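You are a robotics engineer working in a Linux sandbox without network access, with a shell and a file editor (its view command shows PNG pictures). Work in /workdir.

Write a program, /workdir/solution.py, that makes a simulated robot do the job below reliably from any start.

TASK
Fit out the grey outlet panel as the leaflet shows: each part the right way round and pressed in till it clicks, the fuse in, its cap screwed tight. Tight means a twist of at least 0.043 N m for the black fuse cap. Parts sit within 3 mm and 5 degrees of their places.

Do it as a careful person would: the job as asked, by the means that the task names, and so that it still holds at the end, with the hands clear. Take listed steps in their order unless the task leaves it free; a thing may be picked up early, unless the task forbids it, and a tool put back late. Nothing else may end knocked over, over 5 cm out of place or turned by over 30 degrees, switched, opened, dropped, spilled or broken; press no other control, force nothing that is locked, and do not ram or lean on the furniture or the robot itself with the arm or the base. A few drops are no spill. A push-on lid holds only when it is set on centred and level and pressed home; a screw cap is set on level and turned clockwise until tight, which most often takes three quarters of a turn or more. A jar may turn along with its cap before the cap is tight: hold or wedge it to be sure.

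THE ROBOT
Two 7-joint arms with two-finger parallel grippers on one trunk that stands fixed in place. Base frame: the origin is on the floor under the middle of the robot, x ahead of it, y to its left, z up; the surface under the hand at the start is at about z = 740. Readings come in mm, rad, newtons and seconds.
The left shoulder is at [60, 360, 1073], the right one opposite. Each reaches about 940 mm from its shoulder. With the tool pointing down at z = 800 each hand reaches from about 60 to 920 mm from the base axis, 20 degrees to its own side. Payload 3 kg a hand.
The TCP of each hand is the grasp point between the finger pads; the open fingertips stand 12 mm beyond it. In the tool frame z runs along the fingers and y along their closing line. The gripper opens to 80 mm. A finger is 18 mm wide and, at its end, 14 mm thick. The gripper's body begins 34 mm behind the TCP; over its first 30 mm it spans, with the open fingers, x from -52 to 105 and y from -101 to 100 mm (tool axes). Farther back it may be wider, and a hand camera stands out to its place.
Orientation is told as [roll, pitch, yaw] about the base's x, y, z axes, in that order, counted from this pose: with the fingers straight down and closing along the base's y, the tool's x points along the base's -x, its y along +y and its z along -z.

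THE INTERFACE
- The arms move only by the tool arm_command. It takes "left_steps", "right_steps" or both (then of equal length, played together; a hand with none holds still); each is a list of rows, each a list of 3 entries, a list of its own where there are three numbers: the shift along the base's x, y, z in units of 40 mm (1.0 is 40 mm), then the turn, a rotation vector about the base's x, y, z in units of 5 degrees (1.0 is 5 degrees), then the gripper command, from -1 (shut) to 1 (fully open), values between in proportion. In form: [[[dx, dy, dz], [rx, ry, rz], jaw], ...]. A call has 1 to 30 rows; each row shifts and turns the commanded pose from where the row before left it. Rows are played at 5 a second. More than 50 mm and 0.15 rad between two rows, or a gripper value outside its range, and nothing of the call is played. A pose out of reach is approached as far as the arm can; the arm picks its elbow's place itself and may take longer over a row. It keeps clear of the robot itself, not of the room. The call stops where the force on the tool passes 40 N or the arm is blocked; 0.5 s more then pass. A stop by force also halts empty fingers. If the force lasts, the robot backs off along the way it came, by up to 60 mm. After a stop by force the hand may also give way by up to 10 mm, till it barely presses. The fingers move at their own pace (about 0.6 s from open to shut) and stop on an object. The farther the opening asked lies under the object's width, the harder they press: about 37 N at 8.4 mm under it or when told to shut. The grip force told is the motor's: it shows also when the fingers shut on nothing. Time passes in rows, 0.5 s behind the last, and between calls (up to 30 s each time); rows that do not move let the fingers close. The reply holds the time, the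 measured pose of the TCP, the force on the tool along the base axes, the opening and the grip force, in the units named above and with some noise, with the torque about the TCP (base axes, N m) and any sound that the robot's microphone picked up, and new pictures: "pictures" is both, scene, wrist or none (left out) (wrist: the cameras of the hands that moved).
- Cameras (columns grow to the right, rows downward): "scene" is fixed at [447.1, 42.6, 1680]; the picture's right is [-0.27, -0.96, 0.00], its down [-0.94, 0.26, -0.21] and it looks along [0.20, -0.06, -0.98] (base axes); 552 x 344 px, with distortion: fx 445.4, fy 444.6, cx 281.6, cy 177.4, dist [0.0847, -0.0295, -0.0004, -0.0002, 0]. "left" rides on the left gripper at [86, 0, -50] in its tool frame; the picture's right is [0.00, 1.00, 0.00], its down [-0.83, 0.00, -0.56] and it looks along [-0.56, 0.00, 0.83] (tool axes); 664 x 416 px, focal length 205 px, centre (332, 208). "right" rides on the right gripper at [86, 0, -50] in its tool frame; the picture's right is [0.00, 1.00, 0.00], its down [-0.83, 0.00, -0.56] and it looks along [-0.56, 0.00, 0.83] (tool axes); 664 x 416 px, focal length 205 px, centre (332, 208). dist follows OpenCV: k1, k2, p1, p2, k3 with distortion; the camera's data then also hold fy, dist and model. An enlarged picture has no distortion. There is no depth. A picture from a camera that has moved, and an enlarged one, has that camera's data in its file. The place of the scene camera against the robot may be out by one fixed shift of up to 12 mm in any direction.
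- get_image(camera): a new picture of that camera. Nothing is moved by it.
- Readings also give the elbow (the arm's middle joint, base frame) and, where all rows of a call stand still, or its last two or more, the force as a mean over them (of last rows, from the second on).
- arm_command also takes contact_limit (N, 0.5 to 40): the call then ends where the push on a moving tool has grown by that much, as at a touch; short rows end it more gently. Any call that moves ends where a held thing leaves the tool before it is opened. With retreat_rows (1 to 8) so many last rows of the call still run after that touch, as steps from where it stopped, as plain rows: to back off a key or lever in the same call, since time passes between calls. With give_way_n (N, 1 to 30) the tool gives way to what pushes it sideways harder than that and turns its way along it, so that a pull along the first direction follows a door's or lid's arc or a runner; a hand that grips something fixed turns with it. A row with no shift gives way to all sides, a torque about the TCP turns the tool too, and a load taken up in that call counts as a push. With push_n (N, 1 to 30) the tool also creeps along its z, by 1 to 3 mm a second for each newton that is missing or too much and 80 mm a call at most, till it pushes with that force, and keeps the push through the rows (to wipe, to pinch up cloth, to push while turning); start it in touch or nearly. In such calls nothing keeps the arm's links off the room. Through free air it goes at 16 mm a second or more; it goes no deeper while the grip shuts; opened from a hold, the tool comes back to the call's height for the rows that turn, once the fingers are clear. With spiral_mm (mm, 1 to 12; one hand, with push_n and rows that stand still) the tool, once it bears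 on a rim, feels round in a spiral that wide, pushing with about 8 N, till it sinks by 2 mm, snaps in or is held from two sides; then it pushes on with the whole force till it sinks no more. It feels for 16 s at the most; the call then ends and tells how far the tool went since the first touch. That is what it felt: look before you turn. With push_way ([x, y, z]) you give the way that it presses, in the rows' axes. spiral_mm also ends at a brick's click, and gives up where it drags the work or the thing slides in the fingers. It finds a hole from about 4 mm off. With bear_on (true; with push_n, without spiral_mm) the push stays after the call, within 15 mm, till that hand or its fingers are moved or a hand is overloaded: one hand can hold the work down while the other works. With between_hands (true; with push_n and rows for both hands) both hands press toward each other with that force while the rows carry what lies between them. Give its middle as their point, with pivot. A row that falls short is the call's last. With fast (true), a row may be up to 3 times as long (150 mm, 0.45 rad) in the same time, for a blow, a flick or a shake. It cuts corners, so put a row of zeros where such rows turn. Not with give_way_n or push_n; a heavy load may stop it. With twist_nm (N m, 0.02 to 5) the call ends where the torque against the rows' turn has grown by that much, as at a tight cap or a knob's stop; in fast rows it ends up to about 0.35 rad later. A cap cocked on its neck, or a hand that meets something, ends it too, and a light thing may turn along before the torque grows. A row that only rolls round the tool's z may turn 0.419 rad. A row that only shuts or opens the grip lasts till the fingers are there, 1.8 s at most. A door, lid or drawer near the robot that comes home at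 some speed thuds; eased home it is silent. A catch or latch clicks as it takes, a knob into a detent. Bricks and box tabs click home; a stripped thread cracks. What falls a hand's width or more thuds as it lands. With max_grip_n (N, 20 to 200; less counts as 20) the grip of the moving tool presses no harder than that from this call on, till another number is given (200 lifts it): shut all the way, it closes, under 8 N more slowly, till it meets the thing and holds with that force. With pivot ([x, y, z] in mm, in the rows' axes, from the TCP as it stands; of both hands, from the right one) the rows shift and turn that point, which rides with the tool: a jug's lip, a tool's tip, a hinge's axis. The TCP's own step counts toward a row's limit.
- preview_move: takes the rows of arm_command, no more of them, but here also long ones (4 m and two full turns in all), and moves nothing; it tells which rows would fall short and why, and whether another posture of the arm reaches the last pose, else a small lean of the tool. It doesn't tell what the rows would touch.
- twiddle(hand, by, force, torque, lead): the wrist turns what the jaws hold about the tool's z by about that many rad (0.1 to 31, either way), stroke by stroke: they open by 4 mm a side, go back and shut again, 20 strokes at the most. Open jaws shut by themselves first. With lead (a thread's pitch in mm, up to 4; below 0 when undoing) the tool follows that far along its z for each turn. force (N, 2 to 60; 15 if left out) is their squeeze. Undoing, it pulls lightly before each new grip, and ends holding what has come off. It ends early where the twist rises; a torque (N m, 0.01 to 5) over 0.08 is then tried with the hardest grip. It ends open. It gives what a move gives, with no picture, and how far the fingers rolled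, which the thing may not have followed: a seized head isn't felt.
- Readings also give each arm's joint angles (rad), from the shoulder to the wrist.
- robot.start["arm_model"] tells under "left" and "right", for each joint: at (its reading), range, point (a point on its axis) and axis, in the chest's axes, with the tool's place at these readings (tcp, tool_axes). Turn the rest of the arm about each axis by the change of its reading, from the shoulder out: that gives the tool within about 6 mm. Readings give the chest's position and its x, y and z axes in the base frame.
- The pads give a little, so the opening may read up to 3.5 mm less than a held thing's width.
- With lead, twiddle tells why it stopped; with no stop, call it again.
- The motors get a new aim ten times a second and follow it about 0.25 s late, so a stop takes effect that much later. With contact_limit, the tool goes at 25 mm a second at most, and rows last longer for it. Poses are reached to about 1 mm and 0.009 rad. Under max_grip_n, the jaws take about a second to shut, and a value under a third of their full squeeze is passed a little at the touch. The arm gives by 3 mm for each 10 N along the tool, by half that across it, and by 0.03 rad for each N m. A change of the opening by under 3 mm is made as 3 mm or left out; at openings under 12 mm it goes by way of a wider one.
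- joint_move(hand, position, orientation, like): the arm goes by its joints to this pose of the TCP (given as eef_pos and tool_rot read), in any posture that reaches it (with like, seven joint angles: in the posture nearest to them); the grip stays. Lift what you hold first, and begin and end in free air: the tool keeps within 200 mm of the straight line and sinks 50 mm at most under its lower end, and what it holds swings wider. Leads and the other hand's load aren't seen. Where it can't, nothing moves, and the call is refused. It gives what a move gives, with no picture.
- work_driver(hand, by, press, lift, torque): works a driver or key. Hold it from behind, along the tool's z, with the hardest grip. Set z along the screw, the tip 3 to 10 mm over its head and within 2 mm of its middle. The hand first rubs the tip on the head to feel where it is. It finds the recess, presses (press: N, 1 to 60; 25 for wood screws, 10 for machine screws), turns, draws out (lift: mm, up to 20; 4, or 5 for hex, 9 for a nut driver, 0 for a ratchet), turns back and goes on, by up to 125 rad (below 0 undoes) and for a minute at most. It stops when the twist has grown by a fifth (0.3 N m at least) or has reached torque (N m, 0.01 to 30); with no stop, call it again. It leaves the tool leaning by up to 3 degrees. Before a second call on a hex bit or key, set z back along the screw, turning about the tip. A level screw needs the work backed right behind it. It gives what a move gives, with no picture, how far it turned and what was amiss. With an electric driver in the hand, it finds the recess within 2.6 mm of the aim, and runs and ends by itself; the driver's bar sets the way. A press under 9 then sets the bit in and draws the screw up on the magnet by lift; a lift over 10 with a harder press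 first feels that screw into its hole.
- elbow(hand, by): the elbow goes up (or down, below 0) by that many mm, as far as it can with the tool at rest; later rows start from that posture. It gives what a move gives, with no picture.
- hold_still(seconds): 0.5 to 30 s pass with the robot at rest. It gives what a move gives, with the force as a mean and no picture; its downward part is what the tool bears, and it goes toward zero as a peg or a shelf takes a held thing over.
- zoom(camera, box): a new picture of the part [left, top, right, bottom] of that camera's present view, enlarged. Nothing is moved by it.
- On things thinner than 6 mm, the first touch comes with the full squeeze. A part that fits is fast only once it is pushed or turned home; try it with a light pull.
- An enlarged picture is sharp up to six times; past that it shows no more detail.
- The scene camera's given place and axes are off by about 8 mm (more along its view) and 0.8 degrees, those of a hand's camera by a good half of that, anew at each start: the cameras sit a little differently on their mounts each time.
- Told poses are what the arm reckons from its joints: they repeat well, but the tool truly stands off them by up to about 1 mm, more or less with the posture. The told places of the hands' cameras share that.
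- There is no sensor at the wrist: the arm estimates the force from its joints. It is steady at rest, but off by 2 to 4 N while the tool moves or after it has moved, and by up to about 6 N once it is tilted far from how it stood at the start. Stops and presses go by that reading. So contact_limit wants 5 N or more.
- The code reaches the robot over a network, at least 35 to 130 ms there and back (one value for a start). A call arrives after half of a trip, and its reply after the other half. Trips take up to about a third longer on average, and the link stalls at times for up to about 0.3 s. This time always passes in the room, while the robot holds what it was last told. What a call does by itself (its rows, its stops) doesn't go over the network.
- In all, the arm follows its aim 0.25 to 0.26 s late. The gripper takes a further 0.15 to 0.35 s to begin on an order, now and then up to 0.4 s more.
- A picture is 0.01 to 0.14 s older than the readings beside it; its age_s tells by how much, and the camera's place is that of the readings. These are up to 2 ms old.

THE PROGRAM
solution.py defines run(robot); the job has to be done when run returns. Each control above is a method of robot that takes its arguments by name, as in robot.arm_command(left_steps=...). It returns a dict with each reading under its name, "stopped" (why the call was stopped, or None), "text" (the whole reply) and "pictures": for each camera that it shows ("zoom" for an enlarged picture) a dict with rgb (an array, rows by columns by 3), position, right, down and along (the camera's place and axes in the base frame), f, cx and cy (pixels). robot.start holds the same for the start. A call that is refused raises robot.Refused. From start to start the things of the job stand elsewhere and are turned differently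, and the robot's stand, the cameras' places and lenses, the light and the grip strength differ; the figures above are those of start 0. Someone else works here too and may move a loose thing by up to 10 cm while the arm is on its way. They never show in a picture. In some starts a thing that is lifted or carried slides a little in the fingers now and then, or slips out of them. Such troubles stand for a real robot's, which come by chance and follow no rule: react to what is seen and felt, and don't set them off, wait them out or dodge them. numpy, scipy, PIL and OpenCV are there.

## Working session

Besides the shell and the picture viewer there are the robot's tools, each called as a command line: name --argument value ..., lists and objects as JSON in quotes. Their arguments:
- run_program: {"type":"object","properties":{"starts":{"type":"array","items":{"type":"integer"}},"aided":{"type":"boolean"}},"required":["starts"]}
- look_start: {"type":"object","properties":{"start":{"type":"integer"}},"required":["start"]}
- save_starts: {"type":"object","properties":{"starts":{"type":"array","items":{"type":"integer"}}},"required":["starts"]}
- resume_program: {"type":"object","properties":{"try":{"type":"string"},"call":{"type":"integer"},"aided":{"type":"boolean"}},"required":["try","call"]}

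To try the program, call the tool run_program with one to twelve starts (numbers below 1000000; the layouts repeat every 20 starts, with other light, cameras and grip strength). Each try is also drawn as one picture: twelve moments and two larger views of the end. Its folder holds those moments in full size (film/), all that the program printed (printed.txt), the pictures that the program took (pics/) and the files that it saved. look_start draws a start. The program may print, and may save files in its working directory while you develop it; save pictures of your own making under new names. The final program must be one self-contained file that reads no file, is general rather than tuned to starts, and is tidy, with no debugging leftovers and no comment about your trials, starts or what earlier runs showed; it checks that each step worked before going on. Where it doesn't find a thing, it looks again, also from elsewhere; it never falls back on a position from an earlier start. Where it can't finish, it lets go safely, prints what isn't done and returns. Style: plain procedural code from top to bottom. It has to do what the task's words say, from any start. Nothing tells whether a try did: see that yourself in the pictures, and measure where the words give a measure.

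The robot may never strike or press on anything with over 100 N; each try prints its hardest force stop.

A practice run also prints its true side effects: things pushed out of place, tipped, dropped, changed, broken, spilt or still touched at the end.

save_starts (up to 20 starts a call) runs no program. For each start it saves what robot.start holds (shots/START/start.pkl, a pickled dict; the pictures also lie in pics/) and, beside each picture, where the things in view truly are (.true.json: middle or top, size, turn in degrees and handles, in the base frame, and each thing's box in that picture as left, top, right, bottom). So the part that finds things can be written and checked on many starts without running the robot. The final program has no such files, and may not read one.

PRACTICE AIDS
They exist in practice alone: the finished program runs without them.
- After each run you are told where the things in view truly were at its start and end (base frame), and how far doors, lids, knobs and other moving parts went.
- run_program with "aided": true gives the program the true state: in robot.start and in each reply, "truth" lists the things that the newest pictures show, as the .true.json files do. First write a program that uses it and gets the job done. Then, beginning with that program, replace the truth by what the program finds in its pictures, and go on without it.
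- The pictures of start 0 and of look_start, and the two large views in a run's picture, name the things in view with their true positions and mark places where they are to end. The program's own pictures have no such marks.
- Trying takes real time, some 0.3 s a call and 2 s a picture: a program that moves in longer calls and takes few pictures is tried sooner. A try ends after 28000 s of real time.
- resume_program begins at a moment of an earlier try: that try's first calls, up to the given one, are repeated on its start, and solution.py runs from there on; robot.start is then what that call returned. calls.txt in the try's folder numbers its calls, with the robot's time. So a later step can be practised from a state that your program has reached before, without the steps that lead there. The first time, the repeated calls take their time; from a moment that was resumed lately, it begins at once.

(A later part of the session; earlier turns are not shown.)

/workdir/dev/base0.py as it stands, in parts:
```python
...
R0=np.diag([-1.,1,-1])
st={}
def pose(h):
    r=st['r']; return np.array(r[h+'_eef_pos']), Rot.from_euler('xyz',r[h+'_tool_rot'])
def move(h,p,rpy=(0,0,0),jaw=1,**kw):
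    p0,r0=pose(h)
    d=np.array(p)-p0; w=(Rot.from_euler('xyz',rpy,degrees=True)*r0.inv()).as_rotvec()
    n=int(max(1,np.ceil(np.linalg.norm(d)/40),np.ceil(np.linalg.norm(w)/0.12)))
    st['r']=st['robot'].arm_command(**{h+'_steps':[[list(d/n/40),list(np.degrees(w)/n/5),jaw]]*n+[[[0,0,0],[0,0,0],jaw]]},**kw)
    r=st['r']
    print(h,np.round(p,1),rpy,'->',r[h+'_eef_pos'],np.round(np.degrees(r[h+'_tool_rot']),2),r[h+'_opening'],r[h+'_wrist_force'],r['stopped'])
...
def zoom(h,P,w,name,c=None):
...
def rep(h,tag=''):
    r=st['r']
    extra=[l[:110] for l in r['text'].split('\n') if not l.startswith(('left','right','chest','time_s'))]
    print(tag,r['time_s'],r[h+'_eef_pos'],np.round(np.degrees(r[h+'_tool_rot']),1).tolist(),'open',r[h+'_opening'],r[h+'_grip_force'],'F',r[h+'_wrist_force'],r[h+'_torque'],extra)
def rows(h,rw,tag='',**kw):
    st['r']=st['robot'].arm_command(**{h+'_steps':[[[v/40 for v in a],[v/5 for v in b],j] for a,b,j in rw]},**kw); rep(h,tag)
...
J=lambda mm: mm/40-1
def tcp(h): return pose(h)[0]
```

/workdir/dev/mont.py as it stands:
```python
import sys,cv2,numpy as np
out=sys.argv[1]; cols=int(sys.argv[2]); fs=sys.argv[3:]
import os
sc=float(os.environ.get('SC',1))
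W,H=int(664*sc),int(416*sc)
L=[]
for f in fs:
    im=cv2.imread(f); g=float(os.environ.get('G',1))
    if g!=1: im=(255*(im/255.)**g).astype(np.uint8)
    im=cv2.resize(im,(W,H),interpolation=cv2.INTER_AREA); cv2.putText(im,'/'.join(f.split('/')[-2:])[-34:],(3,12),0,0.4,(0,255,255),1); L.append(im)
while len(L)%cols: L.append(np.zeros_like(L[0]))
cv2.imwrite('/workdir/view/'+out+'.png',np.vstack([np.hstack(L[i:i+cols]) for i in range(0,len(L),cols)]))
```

run_program --starts '[0]' --aided true

```text
start 0: the program ran to its end; ended at 115 s after 58 calls; force stops 0; side effects: none; picture: runs/006_start0/film.png
truly, at the start (base frame, mm): white cartridge fuse middle [675.0, -212.0, 760.0], turned 90.0 degrees; black mains outlet middle [746.0, 94.0, 752.0], turned -151.0 degrees; black mains outlet middle [655.0, 258.0, 752.0], turned -176.0 degrees; grey usb module middle [764.0, 216.0, 752.0], turned -34.0 degrees; red rocker middle [760.0, -9.0, 754.0], turned -92.0 degrees; black fuse socket middle [482.0, -7.0, 749.0], turned 156.0 degrees; black fuse cap middle [629.0, -116.0, 748.0], turned 112.0 degrees; grey outlet panel middle [630.0, 30.0, 775.0], turned -90.0 degrees
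truly, at the end (base frame, mm): white cartridge fuse middle [675.0, -212.0, 760.0], turned 90.0 degrees; black mains outlet middle [746.0, 94.0, 752.0], turned -151.0 degrees; black mains outlet middle [646.0, 32.0, 769.0], turned -91.0 degrees; grey usb module middle [764.0, 216.0, 752.0], turned -34.0 degrees; red rocker middle [760.0, -9.0, 754.0], turned -92.0 degrees; black fuse socket middle [482.0, -7.0, 749.0], turned 156.0 degrees; black fuse cap middle [629.0, -116.0, 748.0], turned 112.0 degrees; grey outlet panel middle [629.0, 30.0, 777.0], turned -91.0 degrees; leaflet middle [914.0, 47.0, 873.0], turned -87.0 degrees
i']
  spiral 91.7 [650.3, 31.3, 789.1] [-0.1, -0.1, 0.2] open 45.1 36.4 F [-0.4, -0.2, 0.9] [-0.03, -0.06, 0.08] ['the left tool went since the first touch: [2.0, -0.5, -15.8]', 'stopped in row 2 (left hand): it sank and bears again, or is held from two sides; the commanded pose is now th']
  up 92.5 [649.7, 31.9, 809.4] [0.0, -0.1, 0.2] open 45.0 36.9 F [-0.2, 1.6, -3.2] [-0.24, -0.01, -0.03] []
left [649.5  34.1 811. ] (0, 0, 0) -> [650.4, 33.0, 812.4] [-0.11 -0.23  0.29] 45.0 [0.2, 1.9, -2.3] None
down (2, 2, 0) 95.5 [650.0, 33.3, 798.6] [-0.1, -0.2, 0.3] open 45.0 36.6 F [0.2, 1.2, -0.9] [-0.21, 0.02, 0.0] []
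  up 96.3 [649.9, 33.5, 811.4] [-0.1, -0.2, 0.3] open 45.0 37.2 F [-0.9, -0.8, -0.9] [-0.07, -0.09, -0.07] []
left [647.5  32.1 811. ] (0, 0, 0) -> [647.5, 32.0, 810.7] [ 0.11  0.29 -0.29] 45.0 [-0.1, 0.6, -2.2] None
down 100.3 [648.3, 32.3, 792.0] [0.1, 0.3, -0.3] open 45.0 36.8 F [0.6, -0.1, 0.4] [-0.04, 0.03, 0.05] ['stopped in row 11 (left hand): the force on the tool changed by as much as was asked; the commanded pose now l']
open 101.5 [647.3, 32.6, 791.8] [0.1, 0.3, -0.2] open 54.1 0.0 F [-0.1, 0.5, 0.8] [-0.11, -0.07, 0.04] []
up 102.3 [647.2, 31.7, 811.0] [0.1, 0.3, -0.2] open 54.0 0.0 F [-0.2, 0.3, 0.6] [-0.04, 0.03, -0.04] []
narrow 103.9 [647.4, 31.6, 811.3] [0.1, 0.3, -0.2] open 16.0 0.1 F [0.1, -0.1, 0.8] [-0.01, 0.07, -0.02] []
down 106.5 [647.7, 31.9, 797.5] [0.1, 0.3, -0.2] open 16.1 0.2 F [0.2, -0.2, 1.4] [0.04, 0.0, -0.07] ['stopped in row 11 (left hand): the force on the tool changed by as much as was asked; the commanded pose now l']
press 108.7 [648.3, 31.4, 794.7] [0.0, 0.2, -0.3] open 16.0 0.1 F [-3.9, 3.5, 15.2] [-0.08, 0.1, -0.09] ['heard: snap']
press 110.9 [648.3, 31.4, 794.7] [0.0, 0.3, -0.2] open 16.0 0.1 F [-6.5, 5.1, 21.4] [-0.06, 0.17, -0.08] []
press 113.1 [648.4, 31.3, 794.7] [0.0, 0.4, -0.2] open 16.0 0.0 F [-10.2, 7.4, 29.4] [-0.03, 0.28, -0.07] []
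dict_keys(['stopped', 'text', 'time_s', 'left_eef_pos', 'left_tool_rot', 'left_wrist_force', 'left_mean force', 'left_torque', 'left_opening', 'left_grip_force', 'left_joint angles', 'left_elbow', 'right_eef_pos', 'right_tool_rot', 'right_wrist_force', 'right_mean force', 'right_torque', 'right_opening', 'right_grip_force', 'right_joint angles', 'right_elbow', "left joints allow a turn about the tool's z of", 'chest position', 'chest axes', 'truth', 'pictures'])
up 114.4 [647.1, 32.3, 799.3] [0.0, 0.4, -0.2] open 54.0 0.0 F [-0.1, 1.5, -0.2] [-0.16, -0.08, -0.09] []
```

```bash
cd /workdir/runs/006_start0; grep -v '^  up' printed.txt | cut -c1-330 | sed 's/stopped in row//; s/(left hand)//; s/the force on the tool changed by as much as was asked.*/TOUCH/'
```

```text
left [655 258 800] (0, 0, -86) -> [654.5, 259.3, 800.3] [ -0.11   0.   -85.89] 60.0 [-0.6, 0.7, 0.9] None
left [655 258 770] (0, 0, -86) -> [654.7, 257.1, 769.9] [ -0.11   0.   -85.89] 60.0 [-0.6, 0.2, 0.3] None
shut 6.3 [654.6, 257.1, 769.8] [-0.1, 0.0, -85.9] open 45.1 37.2 F [-0.6, 0.2, 0.4] [-0.09, -0.07, -0.04] []
left [655 258 825] (0, 0, -86) -> [655.4, 258.1, 825.4] [  0.23   0.   -86.4 ] 45.1 [-1.2, -0.1, -0.6] None
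 7.5 [655.4, 258.1, 825.4] [0.2, 0.0, -86.4] open 45.1 36.7 F [-1.2, -0.1, -0.6] [-0.05, -0.17, -0.04] []
left [647.   32.1 812. ] (0, 0, 0) -> [647.4, 31.6, 812.3] [ 0.11  0.23 -0.17] 45.1 [0.1, 1.7, 0.9] None
left [648.1  32.1 811. ] (0, 0, 0) -> [648.6, 32.1, 811.5] [-0.11 -0.29  0.29] 45.1 [0.4, 0.0, 0.2] None
down (0.6, 0, 0) 13.8 [648.3, 32.2, 796.7] [-0.1, -0.3, 0.4] open 45.1 37.3 F [-0.9, -1.3, 0.6] [-0.02, -0.15, 0.04] []
left [646.9  32.1 811. ] (0, 0, 0) -> [647.4, 32.0, 811.4] [ 0.11  0.23 -0.11] 45.1 [-0.1, 0.4, -0.7] None
down (-0.6, 0, 0) 17.9 [648.0, 32.4, 798.1] [0.1, -0.1, 0.0] open 45.1 37.0 F [1.1, 1.2, -0.3] [-0.12, 0.09, -0.07] [' 7 : TOUCH
left [648.7  32.1 811. ] (0, 0, 0) -> [649.0, 32.5, 811.5] [ 0.11 -0.11  0.  ] 45.1 [0.3, 1.1, 0.7] None
down (1.2, 0, 0) 21.8 [649.4, 32.2, 797.3] [0.1, -0.1, 0.0] open 45.1 36.6 F [0.0, 0.5, 0.9] [-0.15, -0.07, -0.12] []
left [646.3  32.1 811. ] (0, 0, 0) -> [646.9, 32.2, 811.9] [-0.4   0.11  0.  ] 45.1 [0.5, -0.3, 1.2] None
down (-1.2, 0, 0) 25.4 [647.0, 32.0, 806.0] [-0.4, 0.1, 0.0] open 45.1 37.0 F [-0.6, -0.6, 0.0] [-0.01, -0.06, -0.05] [' 7 : TOUCH
  spiral 30.0 [648.6, 31.8, 789.1] [0.1, 0.0, 0.1] open 45.1 37.0 F [-2.5, 1.0, 0.1] [-0.22, -0.16, -0.04] ['the left tool went since the first touch: [1.3, 0.0, -16.8]', ' 2 : it sank and bears again, or is held from two sides; the commanded pose is now th']
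left [647.5  32.7 811. ] (0, 0, 0) -> [647.4, 32.5, 812.1] [0.11 0.   0.11] 45.1 [0.0, 0.9, 0.0] None
down (0, 0.6, 0) 33.8 [648.1, 32.4, 798.1] [0.1, 0.0, 0.1] open 45.1 37.0 F [1.9, 1.3, 0.2] [-0.25, 0.1, 0.01] []
left [647.5  31.5 811. ] (0, 0, 0) -> [647.0, 31.6, 810.8] [0.11 0.   0.11] 45.1 [-0.3, 1.1, 1.2] None
down (0, -0.6, 0) 37.4 [647.6, 31.8, 805.4] [-0.1, 0.0, 0.1] open 45.1 37.1 F [0.3, 1.0, 1.5] [-0.09, -0.03, 0.01] [' 6 : TOUCH
  spiral 44.4 [649.1, 31.3, 789.1] [-0.1, 0.3, 0.3] open 45.1 36.7 F [-0.3, 0.6, 1.7] [-0.04, -0.02, -0.02] ['the left tool went since the first touch: [1.1, -0.5, 0.1]', ' 2 : it sank and bears again, or is held from two sides; the commanded pose is now th']
left [647.5  33.3 811. ] (0, 0, 0) -> [647.1, 33.4, 810.8] [-0.11 -0.23  0.34] 45.1 [-0.2, 0.8, 0.6] None
down (0, 1.2, 0) 48.1 [647.8, 32.9, 805.6] [-0.2, -0.2, 0.3] open 45.1 37.3 F [-0.4, -0.6, 0.6] [0.04, -0.13, -0.11] [' 6 : TOUCH
  spiral 53.3 [648.8, 31.6, 789.1] [-0.1, -0.4, -0.3] open 45.1 37.0 F [-0.6, -0.4, -0.1] [-0.05, -0.15, -0.05] ['the left tool went since the first touch: [1.1, -1.5, -16.6]', ' 2 : it sank and bears again, or is held from two sides; the commanded pose is now th']
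left [647.5  30.9 811. ] (0, 0, 0) -> [647.8, 30.6, 812.0] [0.   0.   0.23] 45.1 [-0.1, 0.3, 0.0] None
down (0, -1.2, 0) 57.1 [648.0, 30.9, 797.4] [0.1, 0.1, 0.1] open 45.1 37.2 F [1.6, 3.6, -0.7] [0.03, -0.13, -0.16] []
left [647.5  32.1 811. ] (0, 0, 2) -> [647.6, 32.8, 811.6] [0.  0.  1.6] 45.1 [-0.3, 0.1, -0.1] None
down (0, 0, 2) 60.7 [647.8, 32.5, 805.5] [0.0, 0.0, 1.6] open 45.1 36.7 F [-0.1, 0.8, -0.6] [-0.05, -0.03, 0.0] [' 6 : TOUCH
  spiral 65.8 [648.4, 31.3, 789.0] [0.0, -0.1, -0.7] open 45.1 36.8 F [-1.4, 1.8, 0.8] [-0.28, -0.13, -0.08] ['the left tool went since the first touch: [0.3, -1.1, -16.3]', ' 2 : it sank and bears again, or is held from two sides; the commanded pose is now th']
left [647.5  32.1 811. ] (0, 0, -2) -> [647.8, 32.3, 811.2] [ 0.11 -0.11 -1.72] 45.1 [0.6, 0.1, 0.3] None
down (0, 0, -2) 69.6 [648.5, 31.9, 803.7] [0.0, -0.3, -1.7] open 45.1 37.1 F [0.1, 0.6, -0.8] [-0.15, -0.03, 0.04] [' 7 : TOUCH
  spiral 72.9 [649.1, 31.7, 789.0] [0.0, 0.1, -0.2] open 45.1 37.0 F [-1.3, -0.1, 1.4] [0.07, -0.02, -0.04] ['the left tool went since the first touch: [0.6, -0.1, -14.5]', ' 2 : it sank and bears again, or is held from two sides; the commanded pose is now th']
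left [647.5  32.1 811. ] (0, 0, 4) -> [647.5, 32.1, 810.8] [0.   0.11 4.01] 45.1 [0.5, -0.4, 0.7] None
down (0, 0, 4) 76.7 [647.8, 31.7, 805.0] [0.1, 0.2, 3.9] open 45.1 37.3 F [-0.1, -0.3, 1.4] [-0.03, -0.07, -0.01] [' 6 : TOUCH
  spiral 91.7 [650.3, 31.3, 789.1] [-0.1, -0.1, 0.2] open 45.1 36.4 F [-0.4, -0.2, 0.9] [-0.03, -0.06, 0.08] ['the left tool went since the first touch: [2.0, -0.5, -15.8]', ' 2 : it sank and bears again, or is held from two sides; the commanded pose is now th']
left [649.5  34.1 811. ] (0, 0, 0) -> [650.4, 33.0, 812.4] [-0.11 -0.23  0.29] 45.0 [0.2, 1.9, -2.3] None
down (2, 2, 0) 95.5 [650.0, 33.3, 798.6] [-0.1, -0.2, 0.3] open 45.0 36.6 F [0.2, 1.2, -0.9] [-0.21, 0.02, 0.0] []
left [647.5  32.1 811. ] (0, 0, 0) -> [647.5, 32.0, 810.7] [ 0.11  0.29 -0.29] 45.0 [-0.1, 0.6, -2.2] None
down 100.3 [648.3, 32.3, 792.0] [0.1, 0.3, -0.3] open 45.0 36.8 F [0.6, -0.1, 0.4] [-0.04, 0.03, 0.05] [' 11 : TOUCH
open 101.5 [647.3, 32.6, 791.8] [0.1, 0.3, -0.2] open 54.1 0.0 F [-0.1, 0.5, 0.8] [-0.11, -0.07, 0.04] []
up 102.3 [647.2, 31.7, 811.0] [0.1, 0.3, -0.2] open 54.0 0.0 F [-0.2, 0.3, 0.6] [-0.04, 0.03, -0.04] []
narrow 103.9 [647.4, 31.6, 811.3] [0.1, 0.3, -0.2] open 16.0 0.1 F [0.1, -0.1, 0.8] [-0.01, 0.07, -0.02] []
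down 106.5 [647.7, 31.9, 797.5] [0.1, 0.3, -0.2] open 16.1 0.2 F [0.2, -0.2, 1.4] [0.04, 0.0, -0.07] [' 11 : TOUCH
press 108.7 [648.3, 31.4, 794.7] [0.0, 0.2, -0.3] open 16.0 0.1 F [-3.9, 3.5, 15.2] [-0.08, 0.1, -0.09] ['heard: snap']
press 110.9 [648.3, 31.4, 794.7] [0.0, 0.3, -0.2] open 16.0 0.1 F [-6.5, 5.1, 21.4] [-0.06, 0.17, -0.08] []
press 113.1 [648.4, 31.3, 794.7] [0.0, 0.4, -0.2] open 16.0 0.0 F [-10.2, 7.4, 29.4] [-0.03, 0.28, -0.07] []
dict_keys(['stopped', 'text', 'time_s', 'left_eef_pos', 'left_tool_rot', 'left_wrist_force', 'left_mean force', 'left_torque', 'left_opening', 'left_grip_force', 'left_joint angles', 'left_elbow', 'right_eef_pos', 'right_tool_rot', 'right_wrist_force', 'right_mean force', 'right_torque', 'right_opening', 'right_grip_force', 'rig
up 114.4 [647.1, 32.3, 799.3] [0.0, 0.4, -0.2] open 54.0 0.0 F [-0.1, 1.5, -0.2] [-0.16, -0.08, -0.09] []
```

```bash
cd /workdir; cat >> dev/base0.py <<'EOF'
def moveR(h,p,R,jaw,**kw):
    e=Rot.from_matrix(R@R0).as_euler('xyz',degrees=True)
    move(h,p,tuple(np.round(e,2).tolist()),jaw,**kw)
def toolR(h): return pose(h)[1].as_matrix()@R0
def RZ(a): return Rot.from_euler('z',a,degrees=True).as_matrix()
def RX(a): return Rot.from_euler('x',a,degrees=True).as_matrix()
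def tr(name): return [t for t in st['robot'].get_image(camera='scene')['truth'] if t['name']==name]
EOF
cat dev/base0.py > solution.py; cat >> solution.py <<'EOF'
def run(robot):
    st['r']=robot.start; st['robot']=robot
    A,B='right','left'
    d=np.array([np.cos(np.radians(156)),np.sin(np.radians(156)),0])
    g=np.array([482,-7,753])+9*d
    move(A,g+[0,0,50],(0,0,-24),J(30))
    move(A,g,(0,0,-24),J(30))
    zoom(A,tcp(A),60,'a0')
    rows(A,[(Z,Z,-1)],'shut')
    zoom(A,tcp(A),60,'a1')
    move(A,g+[0,0,90],(0,0,-24),-1)
    zoom(A,tcp(A),60,'a2')
    H=np.array([480,0,850.])
    moveR(A,H,RZ(90)@R0,-1)
    moveR(A,H,RX(48)@RZ(90)@R0,-1)
    RA=toolR(A)
    ax=RA@np.array([np.cos(np.radians(6)),0,np.sin(np.radians(6))])
    c=tcp(A)+RA@[0,0,5]
    print(ax,tr('black fuse socket'))
    fl=c-ax*20
    RB=RX(-36)@RZ(-90)@R0
    moveR(B,fl-ax*(12+50)+[0,60,0],RZ(-90)@R0,J(26))
    moveR(B,fl-ax*(12+50),RB,J(26))
    zoom(B,c-ax*10,60,'a3')
    moveR(B,fl-ax*(12+14),RB,J(26))
    zoom(B,c-ax*10,60,'a4')
    zoom(A,c-ax*10,70,'a5')
    moveR(B,fl-ax*(12+1),RB,J(26)); rep(B)
    zoom(B,c-ax*10,60,'a6')
    rows(B,[(Z,Z,-1)],'shut'); rep(A)
    zoom(B,c-ax*10,60,'a7')
    rows(A,[(Z,Z,J(30))],'open')
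    moveR(A,tcp(A)-RA[:,2]*50,RA,J(30))
    zoom(B,c-ax*10,60,'a8')
    move(A,[500,-300,950],(0,0,0),1)
    move(B,[609,-18.75,860],(0,0,0),-1)
    print(tr('black fuse socket'))
    move(B,[610,-19,822],(0,0,0),-1)
    zoom(B,tcp(B)+[0,0,-25],60,'a9')
    rows(B,[([0,0,-2],Z,-1)]*9,'down',contact_limit=6)
    rows(B,[(Z,Z,-1)]*2,'spiral',push_n=8,spiral_mm=4)
    zoom(B,tcp(B)+[0,0,-10],60,'b0')
    rows(B,[(Z,Z,-1)]*8,'press',push_n=15)
    rows(B,[(Z,Z,-1)]*8,'press',push_n=28)
    zoom(B,tcp(B)+[0,0,-10],60,'b1')
    rows(B,[(Z,Z,J(24))],'open')
    move(B,tcp(B)+[0,0,50],(0,0,0),J(24))
    zoom(B,[609,-18.75,786],56,'b2')
    move(B,[500,300,950],(0,0,0),1)
EOF
```

```text
(no output)
```

run_program --starts '[0]' --aided true

```text
start 0: the program ran to its end; ended at 53 s after 38 calls; force stops 0; side effects: none; picture: runs/007_start0/film.png
truly, at the start (base frame, mm): white cartridge fuse middle [675.0, -212.0, 760.0], turned 90.0 degrees; black mains outlet middle [746.0, 94.0, 752.0], turned -151.0 degrees; black mains outlet middle [655.0, 258.0, 752.0], turned -176.0 degrees; grey usb module middle [764.0, 216.0, 752.0], turned -34.0 degrees; red rocker middle [760.0, -9.0, 754.0], turned -92.0 degrees; black fuse socket middle [482.0, -7.0, 749.0], turned 156.0 degrees; black fuse cap middle [629.0, -116.0, 748.0], turned 112.0 degrees; grey outlet panel middle [630.0, 30.0, 775.0], turned -90.0 degrees
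truly, at the end (base frame, mm): white cartridge fuse middle [675.0, -212.0, 760.0], turned 90.0 degrees; black mains outlet middle [746.0, 94.0, 752.0], turned -151.0 degrees; black mains outlet middle [655.0, 258.0, 752.0], turned -176.0 degrees; grey usb module middle [764.0, 216.0, 752.0], turned -34.0 degrees; red rocker middle [760.0, -9.0, 754.0], turned -92.0 degrees; black fuse socket middle [609.0, -19.0, 768.0], turned 4.0 degrees; black fuse cap middle [629.0, -116.0, 748.0], turned 112.0 degrees; grey outlet panel middle [630.0, 30.0, 775.0], turned -90.0 degrees
e': [19.0, 19.0, 36.0], 'yaw': -87.0, 'tilt': 36, 'foot_top_z': [834.0, 875.0]}]
left [480.1 112.  913.6] (0.0, 0.0, -90.0) -> [480.2, 112.0, 913.5] [ -0.23   0.   -89.78] 26.3 [-0.6, 0.2, 0.6] None
left [480.1  52.  913.6] (-0.0, -36.0, -90.0) -> [481.1, 51.6, 914.5] [  0.52 -35.81 -90.3 ] 26.3 [-0.1, 0.5, 0.3] None
left [480.2  30.9 884.4] (-0.0, -36.0, -90.0) -> [479.1, 32.0, 883.3] [ -0.17 -36.1  -89.9 ] 26.3 [-1.2, 0.7, -0.5] None
left [480.2  23.3 873.9] (-0.0, -36.0, -90.0) -> [480.6, 22.7, 874.2] [ -0.29 -36.1  -89.78] 26.3 [0.4, 0.2, -0.2] None
 21.3 [480.6, 22.7, 874.2] [-0.3, -36.1, -89.8] open 26.3 0.1 F [0.4, 0.2, -0.2] [-0.14, 0.03, -0.21] []
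shut 22.6 [481.1, 23.1, 874.3] [-0.2, -36.1, -89.9] open 9.6 36.8 F [2.4, 0.0, -0.3] [-0.11, -0.04, -0.24] []
 22.6 [479.5, 0.6, 850.8] [-0.4, -48.0, 90.3] open 12.8 37.2 F [-1.0, 1.3, -1.0] [0.08, 0.19, 0.1] []
open 24.1 [480.5, 0.4, 850.4] [-0.4, -48.0, 90.3] open 29.8 0.1 F [1.2, 0.2, -0.5] [0.05, 0.17, 0.02] []
right [480.3 -36.8 883.8] (-0.4, -48.07, 90.18) -> [480.1, -36.4, 883.5] [ -0.4  -47.96  90.3 ] 29.8 [0.6, -0.1, -1.0] None
right [ 500 -300  950] (0, 0, 0) -> [499.6, -300.7, 949.6] [ 0.17 -0.29 -0.17] 79.9 [-0.9, 0.9, -4.2] None
left [609.  -18.8 860. ] (0, 0, 0) -> [609.5, -19.2, 860.4] [ 0.17 -0.11 -0.11] 9.6 [-0.4, 1.1, 0.8] None
[{'name': 'black fuse socket', 'centre': [609.0, -19.0, 835.0], 'size': [19.0, 19.0, 36.0], 'yaw': 3.0, 'tilt': 0, 'foot_top_z': [817.0, 853.0]}]
left [610 -19 822] (0, 0, 0) -> [610.5, -18.3, 822.3] [-0.23  0.4  -0.11] 9.6 [0.8, 1.2, -1.2] None
down 36.3 [609.9, -19.0, 804.4] [-0.2, 0.5, -0.1] open 9.6 37.3 F [-0.7, 0.6, 1.4] [-0.18, -0.02, -0.05] []
spiral 42.9 [608.6, -18.9, 794.2] [-0.1, -0.4, 0.1] open 9.5 37.5 F [0.7, 1.0, 0.7] [-0.21, -0.02, -0.06] ['the left tool went since the first touch: [-1.7, 0.3, 0.1]', 'stopped in row 2 (left hand): it sank and bears again, or is held from two sides; the commanded pose is now th']
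press 45.1 [610.1, -19.9, 793.9] [-0.3, -0.6, 0.2] open 9.5 36.9 F [-2.9, 2.8, 15.0] [-0.11, 0.09, -0.06] []
press 47.3 [609.7, -19.6, 793.0] [-0.3, -0.7, 0.2] open 9.5 37.0 F [-7.6, 6.5, 26.3] [-0.04, 0.14, -0.05] ['heard: snap']
open 49.2 [610.8, -19.8, 792.3] [-0.3, -0.7, 0.2] open 23.5 0.1 F [0.1, 0.1, 0.8] [-0.12, -0.01, 0.0] []
left [610.8 -19.8 842.3] (0, 0, 0) -> [608.7, -18.9, 829.1] [-0.11  0.06  0.23] 23.5 [0.0, 0.8, 0.2] None
left [500 300 950] (0, 0, 0) -> [498.9, 299.9, 949.5] [ 0.   -0.11 -0.52] 80.0 [-0.4, -0.3, 0.4] None
```

```bash
cd /workdir/runs/007_start0; cut -c1-260 printed.txt;  SC=0.6 G=0.8 python3 /workdir/dev/mont.py m 4 a?.png b?.png
```

```text
right [473.8  -3.3 803. ] (0, 0, -24) -> [473.7, -2.9, 803.1] [  0.     0.17 -24.01] 29.7 [0.8, -0.5, -1.8] None
right [473.8  -3.3 753. ] (0, 0, -24) -> [474.4, -4.1, 752.7] [  0.11  -0.23 -24.01] 29.7 [1.3, 2.0, -2.8] None
shut 5.2 [473.9, -3.2, 752.9] [0.1, -0.2, -24.0] open 12.8 36.8 F [0.8, 1.1, -2.5] [-0.13, 0.06, 0.02] []
right [473.8  -3.3 843. ] (0, 0, -24) -> [473.9, -3.7, 842.9] [ -0.17   0.   -23.89] 12.8 [0.2, 1.6, -3.1] None
right [480.   0. 850.] (0.0, 0.0, 90.0) -> [480.7, -0.5, 849.2] [ 0.23  0.29 89.73] 12.8 [-0.6, 1.0, -1.6] None
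right [480.   0. 850.] (0.0, -48.0, 90.0) -> [480.3, 0.2, 850.5] [ -0.4  -48.07  90.18] 12.8 [0.8, -0.5, -2.6] None
[ 0.00261154 -0.58677658 -0.80974466] [{'name': 'black fuse socket', 'centre': [481.0, 8.0, 854.0], 'size': [19.0, 19.0, 36.0], 'yaw': -87.0, 'tilt': 36, 'foot_top_z': [834.0, 875.0]}]
left [480.1 112.  913.6] (0.0, 0.0, -90.0) -> [480.2, 112.0, 913.5] [ -0.23   0.   -89.78] 26.3 [-0.6, 0.2, 0.6] None
left [480.1  52.  913.6] (-0.0, -36.0, -90.0) -> [481.1, 51.6, 914.5] [  0.52 -35.81 -90.3 ] 26.3 [-0.1, 0.5, 0.3] None
left [480.2  30.9 884.4] (-0.0, -36.0, -90.0) -> [479.1, 32.0, 883.3] [ -0.17 -36.1  -89.9 ] 26.3 [-1.2, 0.7, -0.5] None
left [480.2  23.3 873.9] (-0.0, -36.0, -90.0) -> [480.6, 22.7, 874.2] [ -0.29 -36.1  -89.78] 26.3 [0.4, 0.2, -0.2] None
 21.3 [480.6, 22.7, 874.2] [-0.3, -36.1, -89.8] open 26.3 0.1 F [0.4, 0.2, -0.2] [-0.14, 0.03, -0.21] []
shut 22.6 [481.1, 23.1, 874.3] [-0.2, -36.1, -89.9] open 9.6 36.8 F [2.4, 0.0, -0.3] [-0.11, -0.04, -0.24] []
 22.6 [479.5, 0.6, 850.8] [-0.4, -48.0, 90.3] open 12.8 37.2 F [-1.0, 1.3, -1.0] [0.08, 0.19, 0.1] []
open 24.1 [480.5, 0.4, 850.4] [-0.4, -48.0, 90.3] open 29.8 0.1 F [1.2, 0.2, -0.5] [0.05, 0.17, 0.02] []
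right [480.3 -36.8 883.8] (-0.4, -48.07, 90.18) -> [480.1, -36.4, 883.5] [ -0.4  -47.96  90.3 ] 29.8 [0.6, -0.1, -1.0] None
right [ 500 -300  950] (0, 0, 0) -> [499.6, -300.7, 949.6] [ 0.17 -0.29 -0.17] 79.9 [-0.9, 0.9, -4.2] None
left [609.  -18.8 860. ] (0, 0, 0) -> [609.5, -19.2, 860.4] [ 0.17 -0.11 -0.11] 9.6 [-0.4, 1.1, 0.8] None
[{'name': 'black fuse socket', 'centre': [609.0, -19.0, 835.0], 'size': [19.0, 19.0, 36.0], 'yaw': 3.0, 'tilt': 0, 'foot_top_z': [817.0, 853.0]}]
left [610 -19 822] (0, 0, 0) -> [610.5, -18.3, 822.3] [-0.23  0.4  -0.11] 9.6 [0.8, 1.2, -1.2] None
down 36.3 [609.9, -19.0, 804.4] [-0.2, 0.5, -0.1] open 9.6 37.3 F [-0.7, 0.6, 1.4] [-0.18, -0.02, -0.05] []
spiral 42.9 [608.6, -18.9, 794.2] [-0.1, -0.4, 0.1] open 9.5 37.5 F [0.7, 1.0, 0.7] [-0.21, -0.02, -0.06] ['the left tool went since the first touch: [-1.7, 0.3, 0.1]', 'stopped in row 2 (left hand): it sank and bears again, or is held from two sides; the comm
press 45.1 [610.1, -19.9, 793.9] [-0.3, -0.6, 0.2] open 9.5 36.9 F [-2.9, 2.8, 15.0] [-0.11, 0.09, -0.06] []
press 47.3 [609.7, -19.6, 793.0] [-0.3, -0.7, 0.2] open 9.5 37.0 F [-7.6, 6.5, 26.3] [-0.04, 0.14, -0.05] ['heard: snap']
open 49.2 [610.8, -19.8, 792.3] [-0.3, -0.7, 0.2] open 23.5 0.1 F [0.1, 0.1, 0.8] [-0.12, -0.01, 0.0] []
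left [610.8 -19.8 842.3] (0, 0, 0) -> [608.7, -18.9, 829.1] [-0.11  0.06  0.23] 23.5 [0.0, 0.8, 0.2] None
left [500 300 950] (0, 0, 0) -> [498.9, 299.9, 949.5] [ 0.   -0.11 -0.52] 80.0 [-0.4, -0.3, 0.4] None
```

View /workdir/view/m.png

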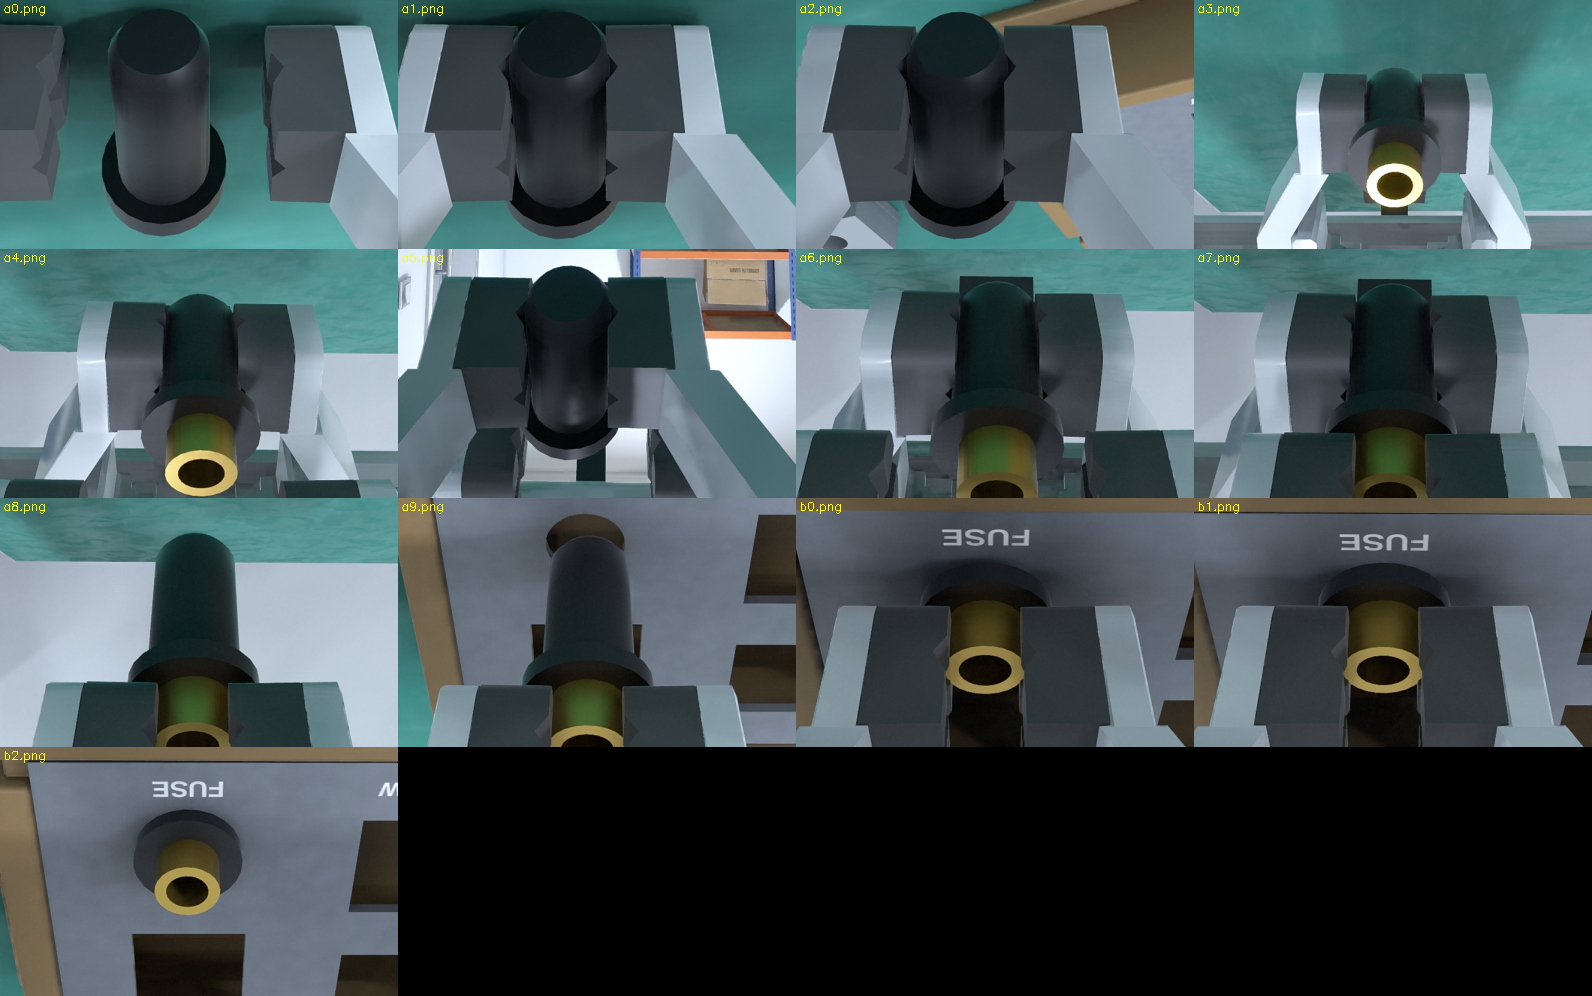

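```bash
cd /workdir; cat dev/base0.py > solution.py; cat >> solution.py <<'EOF'
def run(robot):
    st['r']=robot.start; st['robot']=robot
    h='right'
    move(h,[675,-212,830],(0,0,0),J(24))
    move(h,[675,-212,778],(0,0,0),J(24))
    zoom(h,tcp(h)+[0,0,-10],60,'a0')
    rows(h,[(Z,Z,-1)],'shut')
    rows(h,[([0,0,10],Z,-1)]*7,'up')
    zoom(h,tcp(h)+[0,0,-15],60,'a1')
    move(h,[608,-19,850],(0,0,0),-1)
    print(tr('white cartridge fuse'),tr('black fuse socket'))
    move(h,[608.3,-19,824],(0,0,0),-1)
    print(tr('white cartridge fuse'))
    zoom(h,tcp(h)+[0,0,-28],60,'a2')
    rows(h,[([0,0,-2],Z,-1)]*9,'down',contact_limit=5)
    zoom(h,tcp(h)+[0,0,-20],60,'a3')
    if tcp(h)[2]>812: rows(h,[(Z,Z,-1)]*2,'spiral',push_n=5,spiral_mm=3)
    zoom(h,tcp(h)+[0,0,-15],60,'a4')
    rows(h,[(Z,Z,J(20))],'open')
    rows(h,[([0,0,20],Z,J(20))]*2,'up')
    zoom(h,[609,-18.75,786],56,'a5')
    print(tr('white cartridge fuse'))
    move(h,[629,-116,830],(0,0,0),J(34))
    move(h,[629,-116,760],(0,0,0),J(34))
    rows(h,[(Z,Z,-1)],'shut')
    rows(h,[([0,0,20],Z,-1)]*4,'up')
    zoom(h,tcp(h)+[0,0,-10],60,'a6')
    move(h,[608.3,-19,840],(0,0,0),-1)
    move(h,[608.3,-19,817],(0,0,0),-1)
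    print(tr('black fuse cap'))
    zoom(h,tcp(h)+[0,0,-18],60,'a7')
    rows(h,[([0,0,-2],Z,-1)]*10,'down',contact_limit=5)
    print(tr('black fuse cap'))
    zoom(h,tcp(h)+[0,0,-12],60,'a8')
EOF
```

```text
(no output)
```

resume_program --try "007_start0" --call 38 --aided true

```text
start 0: the program ran to its end; ended at 78 s after 31 calls; force stops 0; side effects: op cap is still touched; picture: runs/008_start0/film.png
truly, at the start (base frame, mm): white cartridge fuse middle [675.0, -212.0, 760.0], turned 90.0 degrees; black mains outlet middle [746.0, 94.0, 752.0], turned -151.0 degrees; black mains outlet middle [655.0, 258.0, 752.0], turned -176.0 degrees; grey usb module middle [764.0, 216.0, 752.0], turned -34.0 degrees; red rocker middle [760.0, -9.0, 754.0], turned -92.0 degrees; black fuse socket middle [482.0, -7.0, 749.0], turned 156.0 degrees; black fuse cap middle [629.0, -116.0, 748.0], turned 112.0 degrees; grey outlet panel middle [630.0, 30.0, 775.0], turned -90.0 degrees
truly, at the end (base frame, mm): white cartridge fuse middle [609.0, -20.0, 776.0], turned 89.0 degrees; black mains outlet middle [746.0, 94.0, 752.0], turned -151.0 degrees; black mains outlet middle [655.0, 258.0, 752.0], turned -176.0 degrees; grey usb module middle [764.0, 216.0, 752.0], turned -34.0 degrees; red rocker middle [760.0, -9.0, 754.0], turned -92.0 degrees; black fuse socket middle [609.0, -19.0, 768.0], turned 4.0 degrees; black fuse cap middle [608.0, -19.0, 795.0], turned 112.0 degrees; grey outlet panel middle [630.0, 30.0, 775.0], turned -90.0 degrees; leaflet middle [914.0, 47.0, 873.0], turned -87.0 degrees
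[-0.5, 0.5, -1.0] None
shut 57.5 [674.4, -212.7, 777.7] [0.0, 0.0, 0.1] open 5.0 37.2 F [-1.5, 1.6, -1.1] [-0.2, -0.08, 0.0] []
up 59.5 [674.8, -212.4, 848.6] [0.0, 0.0, 0.2] open 5.0 37.0 F [0.3, 2.7, -3.6] [-0.11, -0.06, 0.16] []
right [608 -19 850] (0, 0, 0) -> [607.9, -19.2, 849.5] [0.11 0.   0.23] 5.0 [0.5, -0.6, -2.2] None
[{'name': 'white cartridge fuse', 'centre': [608.0, -19.0, 832.0], 'size': [6.0, 6.0, 32.0], 'yaw': 90.0, 'tilt': 0, 'foot_top_z': [816.0, 848.0]}] [{'name': 'black fuse socket', 'centre': [609.0, -19.0, 768.0], 'size': [19.0, 19.0, 36.0], 'yaw': 4.0, 'tilt': 0, 'foot_top_z': [750.0, 786.0]}]
right [608.3 -19.  824. ] (0, 0, 0) -> [609.1, -19.6, 823.6] [ 0.11 -0.06 -0.4 ] 5.0 [-0.7, 0.4, -1.7] None
[{'name': 'white cartridge fuse', 'centre': [609.0, -19.0, 806.0], 'size': [6.0, 6.0, 32.0], 'yaw': 89.0, 'tilt': 0, 'foot_top_z': [790.0, 822.0]}]
down 65.3 [608.7, -19.7, 806.2] [0.0, 0.0, -0.4] open 5.0 36.2 F [0.3, 2.3, -1.0] [-0.07, 0.07, -0.01] []
open 66.7 [608.7, -19.4, 806.1] [0.0, 0.0, -0.4] open 20.0 0.1 F [0.1, 0.5, -2.0] [0.15, -0.11, 0.05] []
up 67.7 [608.6, -20.0, 846.4] [0.0, -0.1, -0.4] open 20.0 0.0 F [-0.8, 1.3, -1.7] [-0.03, -0.05, -0.01] []
[{'name': 'white cartridge fuse', 'centre': [609.0, -20.0, 776.0], 'size': [6.0, 6.0, 32.0], 'yaw': 89.0, 'tilt': 0, 'foot_top_z': [760.0, 792.0]}]
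right [ 629 -116  830] (0, 0, 0) -> [629.1, -115.8, 829.7] [-0.29  0.11  0.  ] 34.0 [1.7, 2.9, -1.3] None
right [ 629 -116  760] (0, 0, 0) -> [629.1, -115.8, 759.2] [ 0.23 -0.11  0.06] 34.0 [-0.9, 1.1, -1.5] None
shut 71.7 [629.2, -115.7, 759.3] [0.2, -0.1, 0.1] open 16.4 37.2 F [-0.7, 1.2, -1.5] [-0.16, 0.06, 0.07] []
up 73.1 [628.3, -115.5, 839.6] [0.2, -0.1, 0.1] open 16.4 36.7 F [-0.1, -0.1, -2.4] [0.06, 0.04, -0.08] []
right [608.3 -19.  840. ] (0, 0, 0) -> [608.4, -19.1, 839.8] [ 0.11 -0.11  0.  ] 16.4 [0.3, 2.0, -1.8] None
right [608.3 -19.  817. ] (0, 0, 0) -> [608.6, -18.8, 817.5] [-0.11  0.   -0.11] 16.4 [0.0, 2.9, -3.0] None
[{'name': 'black fuse cap', 'centre': [608.0, -19.0, 807.0], 'size': [18.0, 18.0, 17.0], 'yaw': 112.0, 'tilt': 0, 'foot_top_z': [798.0, 815.0]}]
down 78.0 [608.4, -19.0, 805.3] [-0.1, 0.0, -0.1] open 16.4 36.8 F [0.6, 1.6, -1.7] [-0.18, 0.17, 0.24] ['stopped in row 8 (right hand): the force on the tool changed by as much as was asked; the commanded pose now l']
[{'name': 'black fuse cap', 'centre': [608.0, -19.0, 795.0], 'size': [18.0, 18.0, 17.0], 'yaw': 112.0, 'tilt': 0, 'foot_top_z': [786.0, 803.0]}]
```

```bash
cd /workdir/runs/008*; pwd; cut -c1-300 printed.txt; tail -3 calls.txt;  SC=0.6 G=0.8 python3 /workdir/dev/mont.py m 4 a?.png
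```

```text
/workdir/runs/008_start0
right [ 675 -212  830] (0, 0, 0) -> [675.1, -211.7, 829.5] [ 0.    0.   -0.11] 23.6 [-0.9, 1.0, -2.2] None
right [ 675 -212  778] (0, 0, 0) -> [674.4, -212.8, 777.7] [ 0.    0.   -0.23] 23.6 [-0.5, 0.5, -1.0] None
shut 57.5 [674.4, -212.7, 777.7] [0.0, 0.0, 0.1] open 5.0 37.2 F [-1.5, 1.6, -1.1] [-0.2, -0.08, 0.0] []
up 59.5 [674.8, -212.4, 848.6] [0.0, 0.0, 0.2] open 5.0 37.0 F [0.3, 2.7, -3.6] [-0.11, -0.06, 0.16] []
right [608 -19 850] (0, 0, 0) -> [607.9, -19.2, 849.5] [0.11 0.   0.23] 5.0 [0.5, -0.6, -2.2] None
[{'name': 'white cartridge fuse', 'centre': [608.0, -19.0, 832.0], 'size': [6.0, 6.0, 32.0], 'yaw': 90.0, 'tilt': 0, 'foot_top_z': [816.0, 848.0]}] [{'name': 'black fuse socket', 'centre': [609.0, -19.0, 768.0], 'size': [19.0, 19.0, 36.0], 'yaw': 4.0, 'tilt': 0, 'foot_top_z': [750.0, 786.0]}]
right [608.3 -19.  824. ] (0, 0, 0) -> [609.1, -19.6, 823.6] [ 0.11 -0.06 -0.4 ] 5.0 [-0.7, 0.4, -1.7] None
[{'name': 'white cartridge fuse', 'centre': [609.0, -19.0, 806.0], 'size': [6.0, 6.0, 32.0], 'yaw': 89.0, 'tilt': 0, 'foot_top_z': [790.0, 822.0]}]
down 65.3 [608.7, -19.7, 806.2] [0.0, 0.0, -0.4] open 5.0 36.2 F [0.3, 2.3, -1.0] [-0.07, 0.07, -0.01] []
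open 66.7 [608.7, -19.4, 806.1] [0.0, 0.0, -0.4] open 20.0 0.1 F [0.1, 0.5, -2.0] [0.15, -0.11, 0.05] []
up 67.7 [608.6, -20.0, 846.4] [0.0, -0.1, -0.4] open 20.0 0.0 F [-0.8, 1.3, -1.7] [-0.03, -0.05, -0.01] []
[{'name': 'white cartridge fuse', 'centre': [609.0, -20.0, 776.0], 'size': [6.0, 6.0, 32.0], 'yaw': 89.0, 'tilt': 0, 'foot_top_z': [760.0, 792.0]}]
right [ 629 -116  830] (0, 0, 0) -> [629.1, -115.8, 829.7] [-0.29  0.11  0.  ] 34.0 [1.7, 2.9, -1.3] None
right [ 629 -116  760] (0, 0, 0) -> [629.1, -115.8, 759.2] [ 0.23 -0.11  0.06] 34.0 [-0.9, 1.1, -1.5] None
shut 71.7 [629.2, -115.7, 759.3] [0.2, -0.1, 0.1] open 16.4 37.2 F [-0.7, 1.2, -1.5] [-0.16, 0.06, 0.07] []
up 73.1 [628.3, -115.5, 839.6] [0.2, -0.1, 0.1] open 16.4 36.7 F [-0.1, -0.1, -2.4] [0.06, 0.04, -0.08] []
right [608.3 -19.  840. ] (0, 0, 0) -> [608.4, -19.1, 839.8] [ 0.11 -0.11  0.  ] 16.4 [0.3, 2.0, -1.8] None
right [608.3 -19.  817. ] (0, 0, 0) -> [608.6, -18.8, 817.5] [-0.11  0.   -0.11] 16.4 [0.0, 2.9, -3.0] None
[{'name': 'black fuse cap', 'centre': [608.0, -19.0, 807.0], 'size': [18.0, 18.0, 17.0], 'yaw': 112.0, 'tilt': 0, 'foot_top_z': [798.0, 815.0]}]
down 78.0 [608.4, -19.0, 805.3] [-0.1, 0.0, -0.1] open 16.4 36.8 F [0.6, 1.6, -1.7] [-0.18, 0.17, 0.24] ['stopped in row 8 (right hand): the force on the tool changed by as much as was asked; the commanded pose now l']
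[{'name': 'black fuse cap', 'centre': [608.0, -19.0, 795.0], 'size': [18.0, 18.0, 17.0], 'yaw': 112.0, 'tilt': 0, 'foot_top_z': [786.0, 803.0]}]
67 78.0 s arm_command
68 78.0 s get_image
69 78.1 s zoom
```

View /workdir/view/m.png

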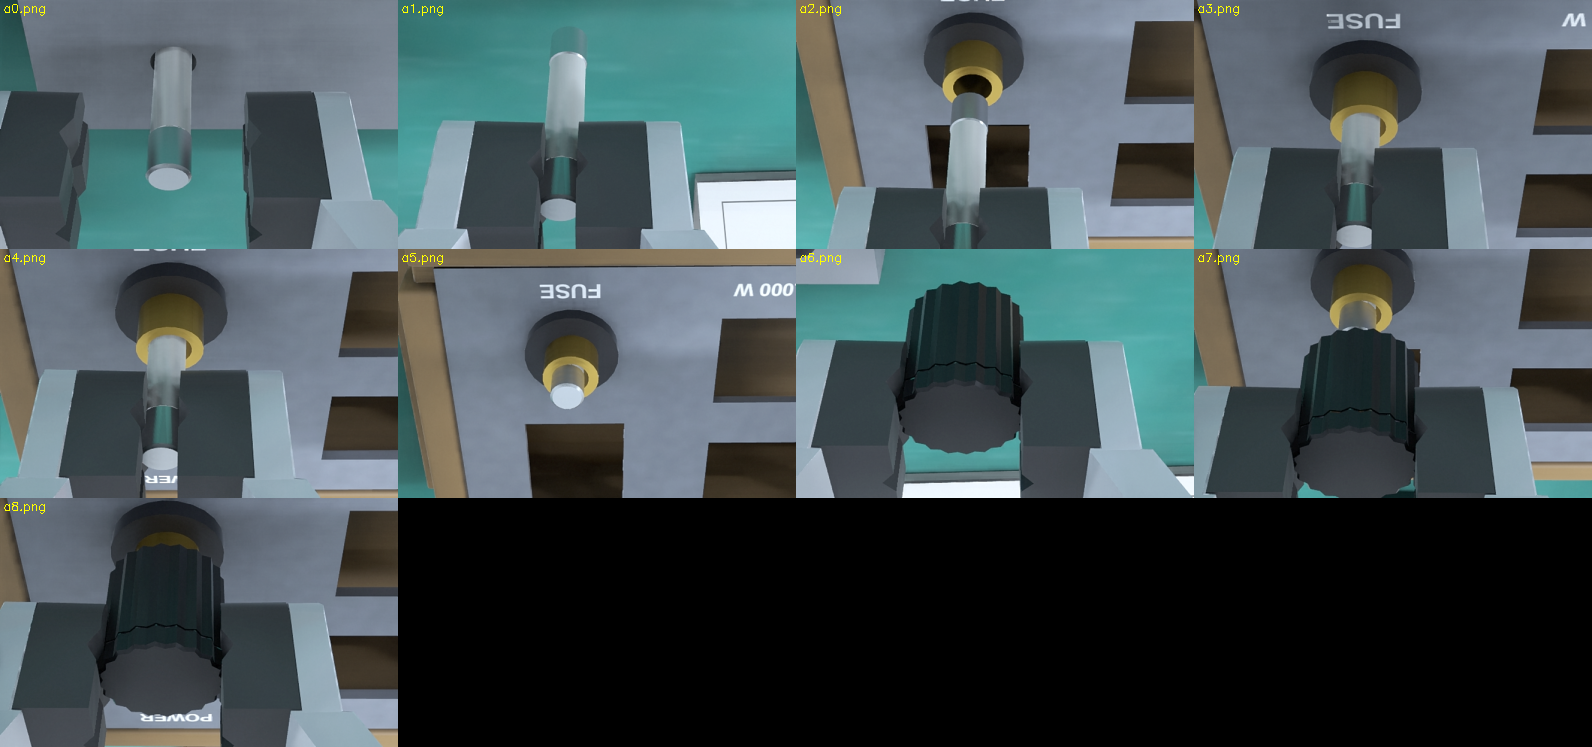

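```bash
cd /workdir; cat dev/base0.py > solution.py; cat >> solution.py <<'EOF'
def cap():
    t=tr('black fuse cap')[0]; print('    cap',t['centre'],t['yaw'],t['tilt'],{k:v for k,v in t.items() if k not in('name','centre','size','yaw','tilt','box')})
def run(robot):
    st['r']=robot.start; st['robot']=robot
    h='right'
    rows(h,[(Z,Z,-1)]*2,'spiral',push_n=5,spiral_mm=2); cap()
    zoom(h,tcp(h)+[0,0,-12],60,'a0')
    for i in range(3):
        rows(h,[(Z,[0,0,-6],-1)]*5,'turn',push_n=4,twist_nm=0.2); cap()
    zoom(h,tcp(h)+[0,0,-12],60,'a1')
    for i in range(8):
        st['r']=robot.twiddle(hand=h,by=3.0,force=15,torque=0.06,lead=1.0); rep(h,'tw'); cap()
        print([l for l in st['r']['text'].split('\n') if not l.startswith(('left_','right_','chest','time_s'))])
    zoom(h,tcp(h)+[0,0,-12],60,'a2')
EOF
```

```text
(no output)
```

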